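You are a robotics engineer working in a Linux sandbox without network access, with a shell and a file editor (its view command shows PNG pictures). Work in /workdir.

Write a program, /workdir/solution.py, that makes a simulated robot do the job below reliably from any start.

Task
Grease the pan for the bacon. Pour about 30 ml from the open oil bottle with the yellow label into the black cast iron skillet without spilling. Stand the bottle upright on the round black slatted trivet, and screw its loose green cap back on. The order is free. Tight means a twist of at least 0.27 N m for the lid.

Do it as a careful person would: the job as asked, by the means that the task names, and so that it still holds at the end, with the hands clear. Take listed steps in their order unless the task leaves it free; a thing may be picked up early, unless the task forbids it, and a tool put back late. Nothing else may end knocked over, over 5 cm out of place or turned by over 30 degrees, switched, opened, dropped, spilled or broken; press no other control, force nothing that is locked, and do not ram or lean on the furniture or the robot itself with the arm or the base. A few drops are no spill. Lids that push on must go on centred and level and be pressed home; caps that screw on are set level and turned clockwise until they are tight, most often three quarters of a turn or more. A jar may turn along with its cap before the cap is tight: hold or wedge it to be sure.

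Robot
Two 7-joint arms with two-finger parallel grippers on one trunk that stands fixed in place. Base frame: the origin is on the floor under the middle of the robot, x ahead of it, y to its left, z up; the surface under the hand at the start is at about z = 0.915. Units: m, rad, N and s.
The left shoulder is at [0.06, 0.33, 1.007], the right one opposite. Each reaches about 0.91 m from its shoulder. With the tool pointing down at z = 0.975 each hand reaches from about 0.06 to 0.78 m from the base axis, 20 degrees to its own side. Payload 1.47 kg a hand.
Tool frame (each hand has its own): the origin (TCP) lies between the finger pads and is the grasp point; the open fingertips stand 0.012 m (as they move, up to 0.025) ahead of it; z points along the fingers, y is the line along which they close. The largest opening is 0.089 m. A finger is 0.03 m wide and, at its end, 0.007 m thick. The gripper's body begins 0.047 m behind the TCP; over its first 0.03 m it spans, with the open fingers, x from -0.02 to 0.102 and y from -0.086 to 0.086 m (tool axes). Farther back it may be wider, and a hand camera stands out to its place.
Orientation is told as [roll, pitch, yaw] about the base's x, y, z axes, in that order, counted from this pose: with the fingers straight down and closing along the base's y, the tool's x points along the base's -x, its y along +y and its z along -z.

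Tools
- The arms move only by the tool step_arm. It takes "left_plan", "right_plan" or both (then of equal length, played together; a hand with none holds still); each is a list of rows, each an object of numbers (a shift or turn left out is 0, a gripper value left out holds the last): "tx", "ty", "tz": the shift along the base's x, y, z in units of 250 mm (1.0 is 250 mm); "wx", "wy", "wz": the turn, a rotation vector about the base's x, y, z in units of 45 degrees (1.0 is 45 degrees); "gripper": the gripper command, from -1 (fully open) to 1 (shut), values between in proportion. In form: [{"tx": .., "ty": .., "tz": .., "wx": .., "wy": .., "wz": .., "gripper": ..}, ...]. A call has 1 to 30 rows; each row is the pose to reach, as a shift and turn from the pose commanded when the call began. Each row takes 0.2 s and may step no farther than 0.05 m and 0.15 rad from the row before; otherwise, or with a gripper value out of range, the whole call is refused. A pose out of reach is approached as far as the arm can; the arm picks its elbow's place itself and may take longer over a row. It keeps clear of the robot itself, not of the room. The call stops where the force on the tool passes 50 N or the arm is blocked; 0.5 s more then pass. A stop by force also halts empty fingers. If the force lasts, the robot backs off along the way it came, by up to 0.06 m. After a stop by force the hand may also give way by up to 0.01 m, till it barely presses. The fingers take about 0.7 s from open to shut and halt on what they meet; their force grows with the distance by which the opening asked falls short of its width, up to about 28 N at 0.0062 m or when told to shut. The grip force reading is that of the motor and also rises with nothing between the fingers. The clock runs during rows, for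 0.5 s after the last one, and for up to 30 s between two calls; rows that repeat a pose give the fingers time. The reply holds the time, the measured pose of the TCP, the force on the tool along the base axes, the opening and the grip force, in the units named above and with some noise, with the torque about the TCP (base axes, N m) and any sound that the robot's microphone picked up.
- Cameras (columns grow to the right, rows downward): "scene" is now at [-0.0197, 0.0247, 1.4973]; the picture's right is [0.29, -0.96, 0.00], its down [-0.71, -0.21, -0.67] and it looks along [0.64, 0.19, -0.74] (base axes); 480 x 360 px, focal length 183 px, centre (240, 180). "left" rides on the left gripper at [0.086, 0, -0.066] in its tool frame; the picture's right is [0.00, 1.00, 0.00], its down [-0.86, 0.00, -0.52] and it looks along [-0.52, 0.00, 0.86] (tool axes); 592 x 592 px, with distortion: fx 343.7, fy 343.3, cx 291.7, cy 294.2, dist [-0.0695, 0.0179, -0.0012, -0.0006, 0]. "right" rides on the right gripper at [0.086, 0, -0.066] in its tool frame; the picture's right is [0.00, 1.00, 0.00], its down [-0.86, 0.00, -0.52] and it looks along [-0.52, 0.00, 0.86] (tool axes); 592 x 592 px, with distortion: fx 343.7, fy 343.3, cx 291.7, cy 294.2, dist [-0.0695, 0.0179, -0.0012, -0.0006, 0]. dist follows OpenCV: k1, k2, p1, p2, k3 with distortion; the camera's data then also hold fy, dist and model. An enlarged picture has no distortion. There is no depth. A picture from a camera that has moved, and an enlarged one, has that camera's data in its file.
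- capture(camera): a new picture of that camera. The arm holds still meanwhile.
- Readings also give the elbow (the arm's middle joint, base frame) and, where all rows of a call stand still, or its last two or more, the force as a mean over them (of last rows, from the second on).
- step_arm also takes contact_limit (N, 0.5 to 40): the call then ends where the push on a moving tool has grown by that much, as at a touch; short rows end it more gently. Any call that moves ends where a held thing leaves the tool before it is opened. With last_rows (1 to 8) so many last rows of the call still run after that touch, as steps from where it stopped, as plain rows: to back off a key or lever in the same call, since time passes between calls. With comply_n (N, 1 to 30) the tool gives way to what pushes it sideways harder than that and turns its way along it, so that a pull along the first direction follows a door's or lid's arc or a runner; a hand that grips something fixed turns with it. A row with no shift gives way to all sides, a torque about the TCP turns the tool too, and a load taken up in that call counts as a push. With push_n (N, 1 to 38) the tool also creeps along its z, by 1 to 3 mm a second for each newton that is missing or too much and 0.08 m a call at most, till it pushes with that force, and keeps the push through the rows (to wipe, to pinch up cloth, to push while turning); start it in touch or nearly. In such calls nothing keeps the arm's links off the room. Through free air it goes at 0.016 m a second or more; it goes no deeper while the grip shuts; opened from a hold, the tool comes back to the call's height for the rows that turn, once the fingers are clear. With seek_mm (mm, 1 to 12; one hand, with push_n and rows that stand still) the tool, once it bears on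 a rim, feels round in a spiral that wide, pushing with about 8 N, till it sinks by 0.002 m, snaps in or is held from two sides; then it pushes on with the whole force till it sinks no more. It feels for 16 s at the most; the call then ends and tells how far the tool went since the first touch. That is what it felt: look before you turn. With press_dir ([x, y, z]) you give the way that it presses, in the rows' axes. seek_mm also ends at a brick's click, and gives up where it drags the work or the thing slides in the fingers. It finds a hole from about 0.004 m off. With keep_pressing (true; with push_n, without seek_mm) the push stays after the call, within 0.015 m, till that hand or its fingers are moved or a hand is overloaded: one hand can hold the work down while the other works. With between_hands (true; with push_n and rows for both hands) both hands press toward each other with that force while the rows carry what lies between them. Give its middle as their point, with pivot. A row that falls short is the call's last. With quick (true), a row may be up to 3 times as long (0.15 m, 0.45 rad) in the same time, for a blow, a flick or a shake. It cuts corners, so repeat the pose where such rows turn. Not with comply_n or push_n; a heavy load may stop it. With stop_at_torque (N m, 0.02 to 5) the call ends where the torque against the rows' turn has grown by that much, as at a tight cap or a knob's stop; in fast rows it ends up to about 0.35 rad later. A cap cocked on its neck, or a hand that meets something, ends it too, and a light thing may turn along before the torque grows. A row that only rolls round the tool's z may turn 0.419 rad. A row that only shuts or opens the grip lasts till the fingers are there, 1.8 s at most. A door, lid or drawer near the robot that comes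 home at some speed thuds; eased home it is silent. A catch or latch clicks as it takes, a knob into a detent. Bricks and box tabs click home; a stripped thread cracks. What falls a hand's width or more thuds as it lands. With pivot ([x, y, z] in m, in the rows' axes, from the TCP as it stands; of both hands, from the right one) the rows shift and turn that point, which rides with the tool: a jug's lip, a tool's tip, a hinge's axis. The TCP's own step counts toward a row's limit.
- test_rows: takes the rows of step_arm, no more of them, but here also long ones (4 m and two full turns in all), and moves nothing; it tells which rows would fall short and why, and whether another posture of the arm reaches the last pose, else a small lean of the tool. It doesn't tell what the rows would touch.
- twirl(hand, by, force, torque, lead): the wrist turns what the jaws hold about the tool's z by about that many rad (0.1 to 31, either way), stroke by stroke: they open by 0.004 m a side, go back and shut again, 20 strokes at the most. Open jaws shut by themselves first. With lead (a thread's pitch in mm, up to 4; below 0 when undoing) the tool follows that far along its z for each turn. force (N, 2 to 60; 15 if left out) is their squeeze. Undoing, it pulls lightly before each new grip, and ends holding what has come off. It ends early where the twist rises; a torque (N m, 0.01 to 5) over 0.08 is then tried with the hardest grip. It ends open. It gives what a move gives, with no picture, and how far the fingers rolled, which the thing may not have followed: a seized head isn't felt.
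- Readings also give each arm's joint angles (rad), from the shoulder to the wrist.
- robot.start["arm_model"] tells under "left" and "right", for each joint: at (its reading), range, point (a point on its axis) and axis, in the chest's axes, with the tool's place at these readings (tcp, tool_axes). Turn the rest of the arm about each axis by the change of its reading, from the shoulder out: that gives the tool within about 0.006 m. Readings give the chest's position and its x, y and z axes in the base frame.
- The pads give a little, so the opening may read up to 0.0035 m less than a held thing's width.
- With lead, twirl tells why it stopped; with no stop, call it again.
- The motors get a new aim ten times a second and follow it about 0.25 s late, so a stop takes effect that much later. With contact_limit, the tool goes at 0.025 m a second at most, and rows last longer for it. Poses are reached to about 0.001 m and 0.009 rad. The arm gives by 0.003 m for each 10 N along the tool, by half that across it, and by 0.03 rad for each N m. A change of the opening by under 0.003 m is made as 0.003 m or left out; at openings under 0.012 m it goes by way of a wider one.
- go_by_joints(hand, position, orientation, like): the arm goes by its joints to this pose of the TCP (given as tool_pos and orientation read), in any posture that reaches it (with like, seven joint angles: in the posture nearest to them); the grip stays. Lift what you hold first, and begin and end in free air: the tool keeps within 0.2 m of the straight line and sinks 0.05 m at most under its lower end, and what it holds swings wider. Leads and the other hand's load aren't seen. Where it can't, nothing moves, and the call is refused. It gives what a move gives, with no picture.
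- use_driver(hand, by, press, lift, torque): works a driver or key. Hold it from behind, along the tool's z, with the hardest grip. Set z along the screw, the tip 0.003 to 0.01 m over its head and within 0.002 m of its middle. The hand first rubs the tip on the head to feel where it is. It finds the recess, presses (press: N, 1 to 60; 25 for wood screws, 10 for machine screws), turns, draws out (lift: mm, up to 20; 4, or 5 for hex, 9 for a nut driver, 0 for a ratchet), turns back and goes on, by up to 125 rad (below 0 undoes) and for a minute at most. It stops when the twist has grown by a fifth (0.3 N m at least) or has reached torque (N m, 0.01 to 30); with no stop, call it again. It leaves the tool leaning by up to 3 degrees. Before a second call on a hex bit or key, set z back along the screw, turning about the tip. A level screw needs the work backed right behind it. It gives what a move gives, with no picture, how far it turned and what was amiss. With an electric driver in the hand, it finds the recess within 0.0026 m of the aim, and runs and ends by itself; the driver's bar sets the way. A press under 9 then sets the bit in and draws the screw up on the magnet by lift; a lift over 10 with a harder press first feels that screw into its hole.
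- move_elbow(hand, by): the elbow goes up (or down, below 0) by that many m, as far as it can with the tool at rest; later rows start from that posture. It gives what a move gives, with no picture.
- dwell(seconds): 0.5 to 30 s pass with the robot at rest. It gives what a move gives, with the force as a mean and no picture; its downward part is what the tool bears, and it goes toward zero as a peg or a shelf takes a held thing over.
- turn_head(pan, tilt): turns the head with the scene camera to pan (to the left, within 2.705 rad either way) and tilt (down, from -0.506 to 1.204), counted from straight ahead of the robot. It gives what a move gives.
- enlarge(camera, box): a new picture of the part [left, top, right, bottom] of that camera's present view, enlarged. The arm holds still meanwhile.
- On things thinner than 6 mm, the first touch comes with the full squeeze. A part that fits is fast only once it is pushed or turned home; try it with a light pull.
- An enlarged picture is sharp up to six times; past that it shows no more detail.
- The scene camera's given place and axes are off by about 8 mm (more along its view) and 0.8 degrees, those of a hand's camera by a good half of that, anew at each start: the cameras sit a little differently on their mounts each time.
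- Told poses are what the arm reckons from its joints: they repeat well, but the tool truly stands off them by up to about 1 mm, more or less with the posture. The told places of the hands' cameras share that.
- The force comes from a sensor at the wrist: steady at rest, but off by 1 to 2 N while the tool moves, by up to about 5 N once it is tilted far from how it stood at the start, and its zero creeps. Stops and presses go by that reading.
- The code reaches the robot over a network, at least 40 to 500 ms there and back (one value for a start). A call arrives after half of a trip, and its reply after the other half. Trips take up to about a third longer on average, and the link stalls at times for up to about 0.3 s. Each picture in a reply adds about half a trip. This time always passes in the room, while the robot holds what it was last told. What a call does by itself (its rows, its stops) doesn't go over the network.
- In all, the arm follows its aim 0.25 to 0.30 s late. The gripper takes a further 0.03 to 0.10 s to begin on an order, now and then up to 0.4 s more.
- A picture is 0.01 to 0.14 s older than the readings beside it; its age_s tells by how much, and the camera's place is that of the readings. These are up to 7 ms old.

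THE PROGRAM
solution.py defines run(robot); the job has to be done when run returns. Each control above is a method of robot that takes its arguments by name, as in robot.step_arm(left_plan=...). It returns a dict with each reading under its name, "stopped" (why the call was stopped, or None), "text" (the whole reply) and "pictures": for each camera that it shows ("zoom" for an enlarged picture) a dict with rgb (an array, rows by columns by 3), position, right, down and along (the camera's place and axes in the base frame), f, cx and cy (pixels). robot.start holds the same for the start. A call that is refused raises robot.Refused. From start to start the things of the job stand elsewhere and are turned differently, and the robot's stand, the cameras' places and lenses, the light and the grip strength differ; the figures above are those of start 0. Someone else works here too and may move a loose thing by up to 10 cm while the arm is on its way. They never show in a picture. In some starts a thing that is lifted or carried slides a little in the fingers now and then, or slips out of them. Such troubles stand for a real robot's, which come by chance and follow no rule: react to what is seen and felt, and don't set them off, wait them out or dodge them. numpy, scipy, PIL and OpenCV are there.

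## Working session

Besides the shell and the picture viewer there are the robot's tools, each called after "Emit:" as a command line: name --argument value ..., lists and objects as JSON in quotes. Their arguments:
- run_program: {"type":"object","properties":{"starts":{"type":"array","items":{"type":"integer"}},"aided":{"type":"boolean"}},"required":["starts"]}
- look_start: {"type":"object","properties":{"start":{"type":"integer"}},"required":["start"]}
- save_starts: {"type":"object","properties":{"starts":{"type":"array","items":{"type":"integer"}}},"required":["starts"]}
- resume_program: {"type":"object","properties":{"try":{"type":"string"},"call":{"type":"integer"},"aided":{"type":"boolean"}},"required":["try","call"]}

Start 0 reads:
time_s: 0.0
left_tool_pos: [0.2577, 0.1904, 1.2996]
left_orientation: [0.0, 0.0, 0.0]
left_wrist_force: [0.0, 0.0, 0.0]
left_ft_torque: [0.0, 0.0, 0.0]
left_width: 0.0887
left_gripper_force: 0.0
left_joint angles: [0.946, -0.457, -0.168, 1.436, -0.089, 2.154, -2.395]
left_elbow: [0.019, 0.4021, 1.293]
right_tool_pos: [0.3089, -0.0844, 1.2989]
right_orientation: [0.0, 0.0, -0.002]
right_wrist_force: [0.0, 0.0, 0.0]
right_ft_torque: [0.0, 0.0, 0.0]
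right_width: 0.0887
right_gripper_force: 0.0
right_joint angles: [0.74, -0.113, 0.033, 1.148, 0.003, 2.107, -2.365]
right_elbow: [0.0731, -0.316, 1.304]
chest position: [-0.0001, 0.0001, 1.007]
chest axes: [[1.0, -0.0002, 0.0], [0.0002, 1.0, 0.0], [0.0, 0.0, 1.0]]
head pan, tilt: [0.291, 0.834]
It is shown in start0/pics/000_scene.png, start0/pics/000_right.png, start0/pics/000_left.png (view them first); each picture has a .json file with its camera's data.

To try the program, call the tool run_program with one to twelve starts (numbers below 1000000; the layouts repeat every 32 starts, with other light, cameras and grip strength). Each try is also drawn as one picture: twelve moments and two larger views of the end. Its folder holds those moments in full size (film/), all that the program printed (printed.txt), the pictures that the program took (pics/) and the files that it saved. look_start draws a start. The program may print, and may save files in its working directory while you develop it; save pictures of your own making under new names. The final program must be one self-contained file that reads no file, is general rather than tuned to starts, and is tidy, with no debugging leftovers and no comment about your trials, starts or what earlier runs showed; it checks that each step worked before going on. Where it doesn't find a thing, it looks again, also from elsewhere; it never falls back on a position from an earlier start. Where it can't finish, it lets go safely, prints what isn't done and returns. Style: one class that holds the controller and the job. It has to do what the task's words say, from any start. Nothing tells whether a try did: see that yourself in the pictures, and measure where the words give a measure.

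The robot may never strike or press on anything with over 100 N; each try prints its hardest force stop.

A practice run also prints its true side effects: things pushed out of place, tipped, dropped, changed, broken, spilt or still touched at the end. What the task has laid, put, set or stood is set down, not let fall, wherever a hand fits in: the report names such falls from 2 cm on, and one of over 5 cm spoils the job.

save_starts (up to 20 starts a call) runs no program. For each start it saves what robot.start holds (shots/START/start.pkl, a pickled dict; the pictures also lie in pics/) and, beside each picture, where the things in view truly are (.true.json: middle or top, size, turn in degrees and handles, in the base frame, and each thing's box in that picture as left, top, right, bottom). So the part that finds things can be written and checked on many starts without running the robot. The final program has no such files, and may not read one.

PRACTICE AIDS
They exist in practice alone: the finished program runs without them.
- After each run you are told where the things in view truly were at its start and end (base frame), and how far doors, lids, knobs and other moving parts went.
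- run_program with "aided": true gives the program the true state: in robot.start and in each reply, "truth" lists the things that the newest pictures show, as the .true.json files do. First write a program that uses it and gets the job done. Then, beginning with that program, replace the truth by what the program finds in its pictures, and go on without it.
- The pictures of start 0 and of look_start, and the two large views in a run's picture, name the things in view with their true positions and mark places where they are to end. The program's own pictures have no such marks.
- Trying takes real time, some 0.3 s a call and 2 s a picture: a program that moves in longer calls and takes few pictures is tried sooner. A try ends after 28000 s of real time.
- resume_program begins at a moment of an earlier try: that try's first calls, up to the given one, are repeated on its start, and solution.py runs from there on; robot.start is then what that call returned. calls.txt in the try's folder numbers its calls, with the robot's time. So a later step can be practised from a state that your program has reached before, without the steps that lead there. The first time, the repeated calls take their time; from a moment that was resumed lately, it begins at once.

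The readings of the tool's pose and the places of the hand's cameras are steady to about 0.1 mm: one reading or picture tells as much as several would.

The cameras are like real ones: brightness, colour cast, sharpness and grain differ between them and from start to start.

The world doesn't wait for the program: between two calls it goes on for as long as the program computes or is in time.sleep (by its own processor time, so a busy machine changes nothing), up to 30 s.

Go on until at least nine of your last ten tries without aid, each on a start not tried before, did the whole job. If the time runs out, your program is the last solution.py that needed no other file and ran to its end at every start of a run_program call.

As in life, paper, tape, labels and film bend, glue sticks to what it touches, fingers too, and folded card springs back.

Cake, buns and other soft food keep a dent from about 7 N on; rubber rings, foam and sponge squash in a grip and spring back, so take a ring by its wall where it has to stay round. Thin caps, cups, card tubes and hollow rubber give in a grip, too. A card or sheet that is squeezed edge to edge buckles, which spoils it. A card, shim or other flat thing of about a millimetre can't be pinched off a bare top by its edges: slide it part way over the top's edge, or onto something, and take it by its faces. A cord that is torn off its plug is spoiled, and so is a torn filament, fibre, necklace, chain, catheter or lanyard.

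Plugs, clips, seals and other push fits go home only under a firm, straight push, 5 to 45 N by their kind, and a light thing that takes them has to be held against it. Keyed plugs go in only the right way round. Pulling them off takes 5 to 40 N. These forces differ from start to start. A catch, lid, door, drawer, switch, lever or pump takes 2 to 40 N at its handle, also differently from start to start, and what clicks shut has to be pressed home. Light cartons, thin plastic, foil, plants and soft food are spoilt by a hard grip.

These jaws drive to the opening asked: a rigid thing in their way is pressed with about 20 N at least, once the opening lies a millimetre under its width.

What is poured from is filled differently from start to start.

```bash
cd /workdir; ls -laR . | head -50; cat start0/pics/*.json; nproc; free -g; python3 -c "import cv2, numpy, scipy; print(cv2.__version__, numpy.__version__, scipy.__version__)"
```

```text
.:
total 16
drwxr-xr-x  4 agent agent 4096 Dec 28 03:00 .
drwxr-xr-x 22 root  root  4096 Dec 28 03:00 ..
drwxr-xr-x  2 agent agent 4096 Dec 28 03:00 pics
drwxr-xr-x  3 agent agent 4096 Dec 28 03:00 start0

./pics:
total 8
drwxr-xr-x 2 agent agent 4096 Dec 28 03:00 .
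drwxr-xr-x 4 agent agent 4096 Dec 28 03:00 ..

./start0:
total 12
drwxr-xr-x 3 agent agent 4096 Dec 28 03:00 .
drwxr-xr-x 4 agent agent 4096 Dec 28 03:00 ..
drwxr-xr-x 2 agent agent 4096 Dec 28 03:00 pics

./start0/pics:
total 1080
drwxr-xr-x 2 agent agent   4096 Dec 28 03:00 .
drwxr-xr-x 3 agent agent   4096 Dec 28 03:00 ..
-rw-r--r-- 1 agent agent    275 Jan  1  1970 000_left.json
-rw-r--r-- 1 agent agent 385892 Jan  1  1970 000_left.png
-rw-r--r-- 1 agent agent    275 Jan  1  1970 000_right.json
-rw-r--r-- 1 agent agent 409858 Jan  1  1970 000_right.png
-rw-r--r-- 1 agent agent    199 Jan  1  1970 000_scene.json
-rw-r--r-- 1 agent agent 279401 Jan  1  1970 000_scene.png
{"position": [0.1714, 0.1908, 1.3663], "right": [-0.0011, 1.0, 0.0002], "down": [0.8549, 0.0008, 0.5189], "along": [0.5189, 0.0006, -0.8549], "f": 343.7, "cx": 291.7, "cy": 294.2, "fy": 343.3, "dist": [-0.0695, 0.0179, -0.0012, -0.0006, 0], "model": "radial", "age_s": 0.032}{"position": [0.2232, -0.084, 1.3646], "right": [0.0011, 1.0, 0.0012], "down": [0.8548, -0.0015, 0.5189], "along": [0.5189, 0.0005, -0.8548], "f": 343.7, "cx": 291.7, "cy": 294.2, "fy": 343.3, "dist": [-0.0695, 0.0179, -0.0012, -0.0006, 0], "model": "radial", "age_s": 0.035}{"position": [-0.0197, 0.0247, 1.4973], "right": [0.2871, -0.9579, 0.0], "down": [-0.7102, -0.2128, -0.6711], "along": [0.6428, 0.1926, -0.7414], "f": 182.9, "cx": 240.0, "cy": 180.0, "age_s": 0.027}2
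               total        used        free      shared  buff/cache   available
Mem:               3           0           3           0           0           3
Swap:              0           0           0
4.12.0 2.3.5 1.16.1
```

View /workdir/start0/pics/000_scene.png

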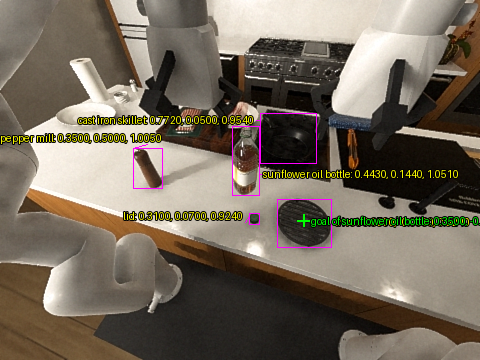

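View /workdir/start0/pics/000_right.png

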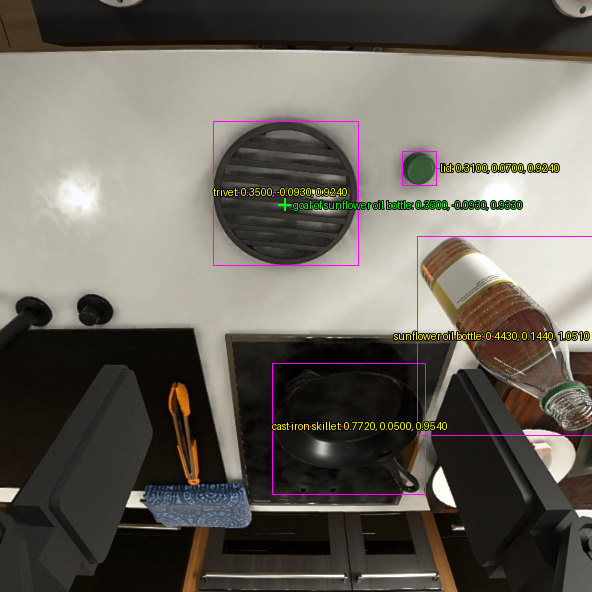

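View /workdir/start0/pics/000_left.png

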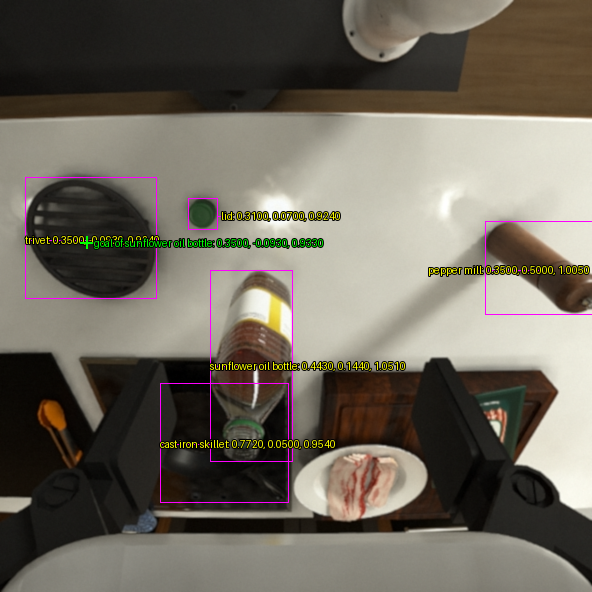

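Emit:
save_starts --starts '[0,1,2,3,4,5,6,7,8,9,10,11,12,13,14,15]'

```text
shots/0: start.pkl, pics/000_scene.true.json, pics/000_right.true.json, pics/000_left.true.json
shots/1: start.pkl, pics/000_scene.true.json, pics/000_right.true.json, pics/000_left.true.json
shots/2: start.pkl, pics/000_scene.true.json, pics/000_right.true.json, pics/000_left.true.json
shots/3: start.pkl, pics/000_scene.true.json, pics/000_right.true.json, pics/000_left.true.json
shots/4: start.pkl, pics/000_scene.true.json, pics/000_right.true.json, pics/000_left.true.json
shots/5: start.pkl, pics/000_scene.true.json, pics/000_right.true.json, pics/000_left.true.json
shots/6: start.pkl, pics/000_scene.true.json, pics/000_right.true.json, pics/000_left.true.json
shots/7: start.pkl, pics/000_scene.true.json, pics/000_right.true.json, pics/000_left.true.json
shots/8: start.pkl, pics/000_scene.true.json, pics/000_right.true.json, pics/000_left.true.json
shots/9: start.pkl, pics/000_scene.true.json, pics/000_right.true.json, pics/000_left.true.json
shots/10: start.pkl, pics/000_scene.true.json, pics/000_right.true.json, pics/000_left.true.json
shots/11: start.pkl, pics/000_scene.true.json, pics/000_right.true.json, pics/000_left.true.json
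shots/12: start.pkl, pics/000_scene.true.json, pics/000_right.true.json, pics/000_left.true.json
shots/13: start.pkl, pics/000_scene.true.json, pics/000_right.true.json, pics/000_left.true.json
shots/14: start.pkl, pics/000_scene.true.json, pics/000_right.true.json, pics/000_left.true.json
shots/15: start.pkl, pics/000_scene.true.json, pics/000_right.true.json, pics/000_left.true.json
```

```bash
cd /workdir; ls shots/0 shots/0/pics; cat shots/0/pics/000_scene.true.json; echo; python3 -c "
import pickle
d=pickle.load(open('shots/0/start.pkl','rb'))
for k,v in d.items():
    if k=='pictures':
        for c,p in v.items(): print(c,{a:(b if a!='rgb' else b.shape) for a,b in p.items()})
    else: print(k,v)
"
```

```text
shots/0:
pics
start.pkl

shots/0/pics:
000_left.json
000_left.png
000_left.true.json
000_right.json
000_right.png
000_right.true.json
000_scene.json
000_scene.png
000_scene.true.json
{"time_s": 0.0, "things": [{"name": "sunflower oil bottle", "centre": [0.443, 0.144, 1.051], "size": [0.08, 0.08, 0.273], "yaw": 51.0, "tilt": 0, "foot_top_z": [0.915, 1.188], "box": [232, 126, 259, 195]}, {"name": "cast iron skillet", "centre": [0.772, 0.05, 0.954], "size": [0.399, 0.285, 0.063], "yaw": 39.0, "tilt": 0, "foot_top_z": [0.923, 0.986], "handles": [[0.881, 0.138, 0.973]], "box": [260, 113, 316, 163]}, {"name": "trivet", "top": [0.35, -0.093, 0.933], "size": [0.122, 0.122], "yaw": 85.0}, {"name": "trivet", "centre": [0.35, -0.093, 0.924], "size": [0.18, 0.18, 0.018], "yaw": 85.0, "tilt": 0, "foot_top_z": [0.915, 0.933], "box": [277, 199, 331, 247]}, {"name": "lid", "centre": [0.31, 0.07, 0.924], "size": [0.037, 0.037, 0.018], "yaw": -90.0, "tilt": 0, "foot_top_z": [0.915, 0.933], "box": [249, 213, 259, 224]}, {"name": "pepper mill", "centre": [0.35, 0.5, 1.005], "size":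 [0.056, 0.056, 0.18], "yaw": -90.0, "tilt": 0, "foot_top_z": [0.915, 1.095], "box": [133, 148, 162, 188]}]}
stopped None
text time_s: 0.0
left_tool_pos: [0.2577, 0.1904, 1.2996]
left_orientation: [0.0, 0.0, 0.0]
left_wrist_force: [0.0, 0.0, 0.0]
left_ft_torque: [0.0, 0.0, 0.0]
left_width: 0.0887
left_gripper_force: 0.0
left_joint angles: [0.946, -0.457, -0.168, 1.436, -0.089, 2.154, -2.395]
left_elbow: [0.019, 0.4021, 1.293]
right_tool_pos: [0.3089, -0.0844, 1.2989]
right_orientation: [0.0, 0.0, -0.002]
right_wrist_force: [0.0, 0.0, 0.0]
right_ft_torque: [0.0, 0.0, 0.0]
right_width: 0.0887
right_gripper_force: 0.0
right_joint angles: [0.74, -0.113, 0.033, 1.148, 0.003, 2.107, -2.365]
right_elbow: [0.0731, -0.316, 1.304]
chest position: [-0.0001, 0.0001, 1.007]
chest axes: [[1.0, -0.0002, 0.0], [0.0002, 1.0, 0.0], [0.0, 0.0, 1.0]]
head pan, tilt: [0.291, 0.834]
time_s 0.0
left_tool_pos [0.2577, 0.1904, 1.2996]
left_orientation [0.0, 0.0, 0.0]
left_wrist_force [0.0, 0.0, 0.0]
left_ft_torque [0.0, 0.0, 0.0]
left_width 0.0887
left_gripper_force 0.0
left_joint angles [0.946, -0.457, -0.168, 1.436, -0.089, 2.154, -2.395]
left_elbow [0.019, 0.4021, 1.293]
right_tool_pos [0.3089, -0.0844, 1.2989]
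right_orientation [0.0, 0.0, -0.002]
right_wrist_force [0.0, 0.0, 0.0]
right_ft_torque [0.0, 0.0, 0.0]
right_width 0.0887
right_gripper_force 0.0
right_joint angles [0.74, -0.113, 0.033, 1.148, 0.003, 2.107, -2.365]
right_elbow [0.0731, -0.316, 1.304]
chest position [-0.0001, 0.0001, 1.007]
chest axes [[1.0, -0.0002, 0.0], [0.0002, 1.0, 0.0], [0.0, 0.0, 1.0]]
head pan, tilt [0.291, 0.834]
scene {'position': array([-0.0197,  0.0247,  1.4973]), 'right': array([ 0.2871, -0.9579,  0.    ]), 'down': array([-0.7102, -0.2128, -0.6711]), 'along': array([ 0.6428,  0.1926, -0.7414]), 'f': 182.9, 'cx': 240.0, 'cy': 180.0, 'age_s': 0.027, 'rgb': (360, 480, 3)}
right {'position': array([ 0.2232, -0.084 ,  1.3646]), 'right': array([0.0011, 1.    , 0.0012]), 'down': array([ 0.8548, -0.0015,  0.5189]), 'along': array([ 5.189e-01,  5.000e-04, -8.548e-01]), 'f': 343.7, 'cx': 291.7, 'cy': 294.2, 'fy': 343.3, 'dist': array([-0.0695,  0.0179, -0.0012, -0.0006,  0.    ]), 'model': 'radial', 'age_s': 0.035, 'rgb': (592, 592, 3)}
left {'position': array([0.1714, 0.1908, 1.3663]), 'right': array([-1.1e-03,  1.0e+00,  2.0e-04]), 'down': array([8.549e-01, 8.000e-04, 5.189e-01]), 'along': array([ 5.189e-01,  6.000e-04, -8.549e-01]), 'f': 343.7, 'cx': 291.7, 'cy': 294.2, 'fy': 343.3, 'dist': array([-0.0695,  0.0179, -0.0012, -0.0006,  0.    ]), 'model': 'radial', 'age_s': 0.032, 'rgb': (592, 592, 3)}
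arm_model {'left': {'at': [0.94597, -0.4571, -0.16755, 1.43623, -0.08849, 2.15409, -2.39442], 'range': [[-3.05433, 3.05433], [-2.02458, 2.05949], [-3.05433, 3.05433], [-0.05236, 3.15905], [-3.05433, 3.05433], [-1.65806, 3.10669], [-3.05433, 3.05433]], 'point': [[0.06, 0.33, 0.0], [0.06, 0.33, 0.0], [-0.0157, 0.4349, 0.2629], [0.0186, 0.4023, 0.2858], [0.2017, 0.2423, 0.5391], [0.2017, 0.2423, 0.5391], [0.2576, 0.1906, 0.4422]], 'axis': [[0.0, 0.0, -1.0], [0.811, 0.585, 0.0], [0.2582, -0.358, -0.8973], [0.7121, 0.6982, -0.0736], [-0.6123, 0.5663, -0.5517], [0.679, 0.7341, 0.0], [-0.0009, 0.0007, 1.0]], 'slides': [False, False, False, False, False, False, False], 'tcp': [0.2577, 0.1905, 0.2924], 'tool_axes': [[-1.0, -0.0007, -0.0009], [-0.0007, 1.0, -0.0007], [0.0009, -0.0007, -1.0]]}, 'right': {'at': [0.74089, -0.11432, 0.03229, 1.1486, 0.00384, 2.10644, -2.36544], 'range': [[-3.05433, 3.05433], [-2.02458, 2.05949], [-3.05433, 3.05433], [-0.05236, 3.15905], [-3.05433, 3.05433], [-1.65806, 3.10669], [-3.05433, 3.05433]], 'point': [[0.06, -0.33, 0.0], [0.06, -0.33, 0.0], [0.0353, -0.3526, 0.2911], [0.0727, -0.3161, 0.2971], [0.2544, -0.1376, 0.5387], [0.2544, -0.1376, 0.5387], [0.3088, -0.0844, 0.4418]], 'axis': [[0.0, 0.0, 1.0], [-0.6749, 0.7379, 0.0], [-0.0842, -0.077, 0.9935], [-0.6982, 0.7159, -0.0037], [0.614, 0.6015, 0.5111], [-0.6996, 0.7145, -0.0004], [0.0008, 0.0003, -1.0]], 'slides': [False, False, False, False, False, False, False], 'tcp': [0.3089, -0.0843, 0.292], 'tool_axes': [[-1.0, 0.0013, -0.0008], [0.0013, 1.0, 0.0003], [0.0008, 0.0003, -1.0]]}}
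```

Emit:
save_starts --starts '[16,17,18,19,20,21,22,23,24,25,26,27,28,29,30,31]'

```text
shots/16: start.pkl, pics/000_scene.true.json, pics/000_right.true.json, pics/000_left.true.json
shots/17: start.pkl, pics/000_scene.true.json, pics/000_right.true.json, pics/000_left.true.json
shots/18: start.pkl, pics/000_scene.true.json, pics/000_right.true.json, pics/000_left.true.json
shots/19: start.pkl, pics/000_scene.true.json, pics/000_right.true.json, pics/000_left.true.json
shots/20: start.pkl, pics/000_scene.true.json, pics/000_right.true.json, pics/000_left.true.json
shots/21: start.pkl, pics/000_scene.true.json, pics/000_right.true.json, pics/000_left.true.json
shots/22: start.pkl, pics/000_scene.true.json, pics/000_right.true.json, pics/000_left.true.json
shots/23: start.pkl, pics/000_scene.true.json, pics/000_right.true.json, pics/000_left.true.json
shots/24: start.pkl, pics/000_scene.true.json, pics/000_right.true.json, pics/000_left.true.json
shots/25: start.pkl, pics/000_scene.true.json, pics/000_right.true.json, pics/000_left.true.json
shots/26: start.pkl, pics/000_scene.true.json, pics/000_right.true.json, pics/000_left.true.json
shots/27: start.pkl, pics/000_scene.true.json, pics/000_right.true.json, pics/000_left.true.json
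shots/28: start.pkl, pics/000_scene.true.json, pics/000_right.true.json, pics/000_left.true.json
shots/29: start.pkl, pics/000_scene.true.json, pics/000_right.true.json, pics/000_left.true.json
shots/30: start.pkl, pics/000_scene.true.json, pics/000_right.true.json, pics/000_left.true.json
shots/31: start.pkl, pics/000_scene.true.json, pics/000_right.true.json, pics/000_left.true.json
```

```bash
cd /workdir; mkdir -p dev; cat > dev/lst.py <<'E'
import json,pickle,glob,numpy as np
for s in range(32):
    d=pickle.load(open(f'shots/{s}/start.pkl','rb'))
    th={}
    for c in ['scene','left','right']:
        for t in json.load(open(f'shots/{s}/pics/000_{c}.true.json'))['things']:
            if 'centre' in t: th[t['name']]=t
    print(s,'L',d['left_tool_pos'],'R',d['right_tool_pos'],d['head pan, tilt'],d['chest position'])
    for n,t in th.items(): print('    ',n,t['centre'],t['size'],t['yaw'],t['foot_top_z'],t.get('handles',''))
E
python3 dev/lst.py
```

```text
0 L [0.2577, 0.1904, 1.2996] R [0.3089, -0.0844, 1.2989] [0.291, 0.834] [-0.0001, 0.0001, 1.007]
     sunflower oil bottle [0.443, 0.144, 1.051] [0.08, 0.08, 0.273] 51.0 [0.915, 1.188] 
     cast iron skillet [0.772, 0.05, 0.954] [0.399, 0.285, 0.063] 39.0 [0.923, 0.986] [[0.881, 0.138, 0.973]]
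     trivet [0.35, -0.093, 0.924] [0.18, 0.18, 0.018] 85.0 [0.915, 0.933] 
     lid [0.31, 0.07, 0.924] [0.037, 0.037, 0.018] -90.0 [0.915, 0.933] 
     pepper mill [0.35, 0.5, 1.005] [0.056, 0.056, 0.18] -90.0 [0.915, 1.095] 
1 L [0.2916, 0.133, 1.2988] R [0.3025, -0.1052, 1.2989] [0.19, 0.63] [-0.0, 0.0, 1.007]
     sunflower oil bottle [0.449, 0.186, 1.051] [0.08, 0.08, 0.273] 30.0 [0.915, 1.188] 
     cast iron skillet [0.796, -0.078, 0.954] [0.399, 0.285, 0.063] -179.0 [0.923, 0.986] [[0.656, -0.082, 0.973]]
     trivet [0.439, -0.178, 0.924] [0.18, 0.18, 0.018] 178.0 [0.915, 0.933] 
     lid [0.41, 0.02, 0.924] [0.037, 0.037, 0.018] -90.0 [0.915, 0.933] 
2 L [0.3066, 0.0962, 1.2989] R [0.2964, -0.1219, 1.2992] [-0.136, 0.653] [-0.0001, 0.0002, 1.007]
     sunflower oil bottle [0.454, 0.197, 1.051] [0.08, 0.08, 0.273] 109.0 [0.915, 1.188] 
     cast iron skillet [0.965, -0.213, 0.954] [0.399, 0.285, 0.063] -6.0 [0.923, 0.986] [[1.104, -0.228, 0.973]]
     lid [0.46, -0.13, 0.924] [0.037, 0.037, 0.018] -90.0 [0.915, 0.933] 
     pepper mill [0.5, 0.3, 1.005] [0.056, 0.056, 0.18] -90.0 [0.915, 1.095] 
3 L [0.3021, 0.1058, 1.2988] R [0.2687, -0.1744, 1.2989] [-0.023, 0.761] [0.0001, -0.0001, 1.0068]
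     sunflower oil bottle [0.503, -0.021, 1.051] [0.08, 0.08, 0.273] 144.0 [0.915, 1.188] 
     cast iron skillet [0.859, -0.027, 0.954] [0.399, 0.285, 0.063] -10.0 [0.923, 0.986] [[0.997, -0.051, 0.973]]
     lid [0.36, 0.07, 0.924] [0.037, 0.037, 0.018] -90.0 [0.915, 0.933] 
     trivet [0.47, -0.261, 0.924] [0.18, 0.18, 0.018] 134.0 [0.915, 0.933] 
4 L [0.3063, 0.0929, 1.2982] R [0.2938, -0.1272, 1.2988] [-0.257, 0.761] [-0.0001, 0.0, 1.007]
     sunflower oil bottle [0.385, 0.035, 1.051] [0.08, 0.08, 0.273] -92.0 [0.915, 1.188] 
     cast iron skillet [0.803, -0.036, 0.954] [0.399, 0.285, 0.063] -176.0 [0.923, 0.986] [[0.663, -0.047, 0.973]]
     lid [0.31, 0.02, 0.924] [0.037, 0.037, 0.018] -90.0 [0.915, 0.933] 
     trivet [0.411, -0.178, 0.924] [0.18, 0.18, 0.018] -82.0 [0.915, 0.933] 
5 L [0.2605, 0.1868, 1.2993] R [0.3271, -0.3302, 1.2992] [0.035, 0.824] [0.0001, -0.0002, 1.007]
     sunflower oil bottle [0.388, 0.231, 1.051] [0.08, 0.08, 0.273] -91.0 [0.915, 1.188] 
     cast iron skillet [0.756, -0.004, 0.954] [0.399, 0.285, 0.063] 171.0 [0.923, 0.986] [[0.618, 0.018, 0.973]]Traceback (most recent call last):
  File "/workdir/dev/lst.py", line 9, in <module>
    for n,t in th.items(): print('    ',n,t['centre'],t['size'],t['yaw'],t['foot_top_z'],t.get('handles',''))
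                                                      ~^^^^^^^^
KeyError: 'size'
```

```bash
cd /workdir; cat > dev/lst.py <<'E'
import json,pickle,glob,numpy as np
for s in range(32):
    d=pickle.load(open(f'shots/{s}/start.pkl','rb'))
    th={}
    for c in ['scene','left','right']:
        for t in json.load(open(f'shots/{s}/pics/000_{c}.true.json'))['things']:
            if 'centre' in t and ('size' in t or t['name'] not in th): th[t['name']]=t
    print(s,'L',d['left_tool_pos'][:2],'R',d['right_tool_pos'][:2],end=' | ')
    for n,t in th.items(): print(n.split()[-1],t['centre'][:2],t.get('yaw') if 'skil' in n else '', '' if 'size' in t else t,end='; ')
    print()
E
python3 dev/lst.py
python3 - <<'E'
from PIL import Image
for k in range(2):
    W=Image.new('RGB',(480*4,360*4))
    for i in range(16):
        W.paste(Image.open(f'/workdir/shots/{k*16+i}/pics/000_scene.png'),((i%4)*480,(i//4)*360))
    W.save(f'/workdir/dev/m{k}.png')
E
```

```text
0 L [0.2577, 0.1904] R [0.3089, -0.0844] | bottle [0.443, 0.144]  ; skillet [0.772, 0.05] 39.0 ; trivet [0.35, -0.093]  ; lid [0.31, 0.07]  ; mill [0.35, 0.5]  ; 
1 L [0.2916, 0.133] R [0.3025, -0.1052] | bottle [0.449, 0.186]  ; skillet [0.796, -0.078] -179.0 ; trivet [0.439, -0.178]  ; lid [0.41, 0.02]  ; 
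2 L [0.3066, 0.0962] R [0.2964, -0.1219] | bottle [0.454, 0.197]  ; skillet [0.965, -0.213] -6.0 ; lid [0.46, -0.13]  ; mill [0.5, 0.3]  ; 
3 L [0.3021, 0.1058] R [0.2687, -0.1744] | bottle [0.503, -0.021]  ; skillet [0.859, -0.027] -10.0 ; lid [0.36, 0.07]  ; trivet [0.47, -0.261]  ; 
4 L [0.3063, 0.0929] R [0.2938, -0.1272] | bottle [0.385, 0.035]  ; skillet [0.803, -0.036] -176.0 ; lid [0.31, 0.02]  ; trivet [0.411, -0.178]  ; 
5 L [0.2605, 0.1868] R [0.3271, -0.3302] | bottle [0.388, 0.231]  ; skillet [0.756, -0.004] 171.0 ; pump [0.534, -0.512]  {'name': 'soap pump', 'centre': [0.534, -0.512, 1.053], 'handles': [[0.534, -0.496, 1.069]], 'moves': 'slides', 'axis': [0.0, 0.0, -1.0], 'now': -0.0, 'shut_open': [0.0, 0.014], 'box': [378, 150, 431, 162]}; collar [0.534, -0.496]  {'name': 'soap spout collar', 'centre': [0.534, -0.496, 1.031], 'moves': 'turns', 'axis': [0.0, 0.0, 1.0], 'pivot': [0.534, -0.496, 0.915], 'now': 0.0, 'shut_open': [0.0, 60.0]}; lid [0.31, 0.07]  ; trivet [0.412, -0.149]  ; button [0.528, -0.392]  {'name': 'disposer button', 'centre': [0.528, -0.392, 0.933], 'handles': [[0.528, -0.392, 0.944]], 'moves': 'slides', 'axis': [0.0, 0.0, -1.0], 'now': -0.0, 'shut_open': [0.0, 0.006], 'box': [338, 175, 347, 183]}; mill [0.35, 0.5]  ; 
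6 L [0.2668, 0.1774] R [0.327, -0.3298] | bottle [0.345, 0.198]  ; skillet [0.936, -0.054] -7.0 ; pump [0.584, -0.562]  {'name': 'soap pump', 'centre': [0.584, -0.562, 1.053], 'handles': [[0.584, -0.546, 1.069]], 'moves': 'slides', 'axis': [0.0, 0.0, -1.0], 'now': -0.0, 'shut_open': [0.0, 0.014], 'box': [394, 137, 447, 149]}; button [0.578, -0.442]  {'name': 'disposer button', 'centre': [0.578, -0.442, 0.933], 'handles': [[0.578, -0.442, 0.944]], 'moves': 'slides', 'axis': [0.0, 0.0, -1.0], 'now': -0.0, 'shut_open': [0.0, 0.006], 'box': [353, 163, 362, 171]}; trivet [0.486, -0.058]  ; lid [0.36, 0.02]  ; 
7 L [0.303, 0.1034] R [0.2959, -0.1232] | bottle [0.475, 0.147]  ; skillet [0.858, -0.124] -1.0 ; lid [0.36, -0.03]  ; mill [0.4, 0.4]  ; 
8 L [0.2252, 0.5729] R [0.3086, -0.0863] | bottle [0.498, 0.277]  ; skillet [0.801, -0.033] -7.0 ; mill [0.4, 0.5]  ; trivet [0.426, -0.187]  ; lid [0.36, 0.07]  ; 
9 L [0.3106, 0.0803] R [0.2987, -0.1173] | bottle [0.44, 0.027]  ; skillet [0.759, -0.081] -14.0 ; trivet [0.33, -0.187]  ; lid [0.31, 0.02]  ; 
10 L [0.2842, 0.1486] R [0.2959, -0.1227] | bottle [0.503, 0.173]  ; skillet [0.891, -0.023] 12.0 ; lid [0.46, 0.07]  ; 
11 L [0.2594, 0.1882] R [0.3067, -0.0943] | bottle [0.436, 0.17]  ; skillet [0.822, 0.05] 39.0 ; trivet [0.335, -0.084]  ; lid [0.36, 0.07]  ; 
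12 L [0.2812, 0.1529] R [0.3119, -0.0729] | bottle [0.444, 0.152]  ; skillet [0.765, -0.053] 175.0 ; lid [0.31, 0.02]  ; trivet [0.418, -0.184]  ; mill [0.35, 0.45]  ; 
13 L [0.2973, 0.1197] R [0.2995, -0.112] | bottle [0.454, 0.118]  ; skillet [0.829, 0.007] 171.0 ; lid [0.36, 0.07]  ; trivet [0.372, -0.338]  ; 
14 L [0.2528, 0.1967] R [0.3137, -0.0648] | bottle [0.487, 0.303]  ; skillet [0.758, -0.141] 9.0 ; lid [0.36, -0.03]  ; mill [0.4, 0.4]  ; trivet [0.384, -0.24]  ; 
15 L [0.2534, 0.1963] R [0.3266, -0.3302] | bottle [0.454, 0.316]  ; skillet [0.75, 0.034] 179.0 ; pump [0.534, -0.512]  {'name': 'soap pump', 'centre': [0.534, -0.512, 1.053], 'handles': [[0.534, -0.496, 1.069]], 'moves': 'slides', 'axis': [0.0, 0.0, -1.0], 'now': -0.0, 'shut_open': [0.0, 0.014], 'box': [429, 164, 480, 178]}; collar [0.534, -0.496]  {'name': 'soap spout collar', 'centre': [0.534, -0.496, 1.031], 'moves': 'turns', 'axis': [0.0, 0.0, 1.0], 'pivot': [0.534, -0.496, 0.915], 'now': 0.0, 'shut_open': [0.0, 60.0]}; trivet [0.357, -0.234]  ; lid [0.31, 0.07]  ; button [0.528, -0.392]  {'name': 'disposer button', 'centre': [0.528, -0.392, 0.933], 'handles': [[0.528, -0.392, 0.944]], 'moves': 'slides', 'axis': [0.0, 0.0, -1.0], 'now': -0.0, 'shut_open': [0.0, 0.006], 'box': [376, 186, 387, 195]}; mill [0.35, 0.5]  ; 
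16 L [0.2674, 0.1757] R [0.3087, -0.0861] | bottle [0.42, 0.202]  ; skillet [0.665, -0.07] -91.0 ; trivet [0.349, -0.177]  ; lid [0.31, 0.02]  ; mill [0.35, 0.45]  ; 
17 L [0.2998, 0.1137] R [0.2968, -0.1214] | bottle [0.45, 0.109]  ; skillet [0.822, 0.05] 39.0 ; lid [0.36, 0.07]  ; trivet [0.429, -0.289]  ; 
18 L [0.3045, 0.0985] R [0.2911, -0.1344] | bottle [0.475, 0.059]  ; skillet [0.822, -0.05] 39.0 ; trivet [0.37, -0.232]  ; lid [0.36, -0.03]  ; mill [0.4, 0.4]  ; 
19 L [0.275, 0.1633] R [0.3271, -0.3303] | bottle [0.367, 0.203]  ; skillet [0.781, -0.074] 9.0 ; trivet [0.361, -0.376]  ; pump [0.534, -0.562]  {'name': 'soap pump', 'centre': [0.534, -0.562, 1.053], 'handles': [[0.534, -0.546, 1.069]], 'moves': 'slides', 'axis': [0.0, 0.0, -1.0], 'now': -0.0, 'shut_open': [0.0, 0.014], 'box': [353, 150, 397, 161]}; lid [0.31, 0.02]  ; collar [0.534, -0.546]  {'name': 'soap spout collar', 'centre': [0.534, -0.546, 1.031], 'moves': 'turns', 'axis': [0.0, 0.0, 1.0], 'pivot': [0.534, -0.546, 0.915], 'now': 0.0, 'shut_open': [0.0, 60.0]}; mill [0.35, 0.45]  ; button [0.528, -0.442]  {'name': 'disposer button', 'centre': [0.528, -0.442, 0.933], 'handles': [[0.528, -0.442, 0.944]], 'moves': 'slides', 'axis': [0.0, 0.0, -1.0], 'now': -0.0, 'shut_open': [0.0, 0.006], 'box': [320, 178, 328, 186]}; 
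20 L [0.2636, 0.1832] R [0.327, -0.3307] | bottle [0.405, 0.331]  ; skillet [0.819, -0.094] 7.0 ; trivet [0.429, -0.273]  ; pump [0.584, -0.562]  {'name': 'soap pump', 'centre': [0.584, -0.562, 1.053], 'handles': [[0.584, -0.546, 1.069]], 'moves': 'slides', 'axis': [0.0, 0.0, -1.0], 'now': -0.0, 'shut_open': [0.0, 0.014], 'box': [449, 125, 480, 140]}; button [0.578, -0.442]  {'name': 'disposer button', 'centre': [0.578, -0.442, 0.933], 'handles': [[0.578, -0.442, 0.944]], 'moves': 'slides', 'axis': [0.0, 0.0, -1.0], 'now': -0.0, 'shut_open': [0.0, 0.006], 'box': [392, 155, 405, 165]}; lid [0.36, 0.02]  ; 
21 L [0.2715, 0.1692] R [0.3272, -0.33] | bottle [0.471, 0.313]  ; skillet [0.832, -0.048] -171.0 ; trivet [0.359, -0.22]  ; pump [0.584, -0.562]  {'name': 'soap pump', 'centre': [0.584, -0.562, 1.053], 'handles': [[0.584, -0.546, 1.069]], 'moves': 'slides', 'axis': [0.0, 0.0, -1.0], 'now': -0.0, 'shut_open': [0.0, 0.014], 'box': [428, 145, 465, 159]}; button [0.578, -0.442]  {'name': 'disposer button', 'centre': [0.578, -0.442, 0.933], 'handles': [[0.578, -0.442, 0.944]], 'moves': 'slides', 'axis': [0.0, 0.0, -1.0], 'now': -0.0, 'shut_open': [0.0, 0.006], 'box': [378, 175, 390, 185]}; lid [0.36, 0.02]  ; 
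22 L [0.2532, 0.1956] R [0.3275, -0.33] | bottle [0.466, 0.287]  ; skillet [0.899, -0.048] -1.0 ; trivet [0.358, -0.326]  ; pump [0.584, -0.562]  {'name': 'soap pump', 'centre': [0.584, -0.562, 1.053], 'handles': [[0.584, -0.546, 1.069]], 'moves': 'slides', 'axis': [0.0, 0.0, -1.0], 'now': -0.0, 'shut_open': [0.0, 0.014], 'box': [403, 139, 461, 153]}; lid [0.36, 0.02]  ; mill [0.4, 0.45]  ; 
23 L [0.2948, 0.1244] R [0.2921, -0.1318] | bottle [0.54, 0.043]  ; skillet [0.843, -0.084] -171.0 ; lid [0.36, 0.02]  ; trivet [0.446, -0.243]  ; 
24 L [0.273, 0.1673] R [0.4336, -0.3299] | bottle [0.456, 0.28]  ; skillet [0.798, -0.109] -176.0 ; trivet [0.411, -0.38]  ; collar [0.584, -0.596]  {'name': 'soap spout collar', 'centre': [0.584, -0.596, 1.031], 'moves': 'turns', 'axis': [0.0, 0.0, 1.0], 'pivot': [0.584, -0.596, 0.915], 'now': 0.0, 'shut_open': [0.0, 60.0]}; pump [0.584, -0.612]  {'name': 'soap pump', 'centre': [0.584, -0.612, 1.053], 'handles': [[0.584, -0.596, 1.069]], 'moves': 'slides', 'axis': [0.0, 0.0, -1.0], 'now': -0.0, 'shut_open': [0.0, 0.014], 'box': [398, 145, 450, 158]}; button [0.578, -0.492]  {'name': 'disposer button', 'centre': [0.578, -0.492, 0.933], 'handles': [[0.578, -0.492, 0.944]], 'moves': 'slides', 'axis': [0.0, 0.0, -1.0], 'now': -0.0, 'shut_open': [0.0, 0.006], 'box': [358, 173, 368, 182]}; mill [0.4, 0.4]  ; lid [0.36, -0.03]  ; 
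25 L [0.2914, 0.1334] R [0.3033, -0.1018] | bottle [0.489, 0.231]  ; skillet [0.761, -0.139] 10.0 ; lid [0.36, -0.03]  ; mill [0.4, 0.4]  ; 
26 L [0.2536, 0.1958] R [0.3139, -0.0634] | bottle [0.482, 0.348]  ; skillet [0.772, 0.0] 39.0 ; lid [0.31, 0.02]  ; mill [0.35, 0.45]  ; trivet [0.321, -0.307]  ; 
27 L [0.2967, 0.2555] R [0.3197, -0.0162] | bottle [0.45, 0.339]  ; skillet [0.862, -0.012] -13.0 ; lid [0.36, 0.07]  ; trivet [0.332, -0.173]  ; mill [0.4, 0.5]  ; 
28 L [0.2835, 0.149] R [0.3112, -0.077] | bottle [0.254, 0.13]  ; skillet [0.777, -0.034] 175.0 ; lid [0.31, 0.02]  ; trivet [0.414, -0.207]  ; mill [0.35, 0.45]  ; 
29 L [0.3017, 0.1088] R [0.2661, -0.1787] | bottle [0.429, 0.018]  ; skillet [0.772, -0.05] 39.0 ; trivet [0.324, -0.288]  ; lid [0.31, -0.03]  ; mill [0.35, 0.4]  ; 
30 L [0.3055, 0.097] R [0.2982, -0.116] | bottle [0.427, 0.16]  ; skillet [0.955, -0.213] -6.0 ; lid [0.51, -0.08]  ; 
31 L [0.2631, 0.1826] R [0.3112, -0.0793] | bottle [0.395, 0.189]  ; skillet [0.849, -0.03] 4.0 ; trivet [0.419, -0.121]  ; lid [0.36, 0.07]  ; 
```

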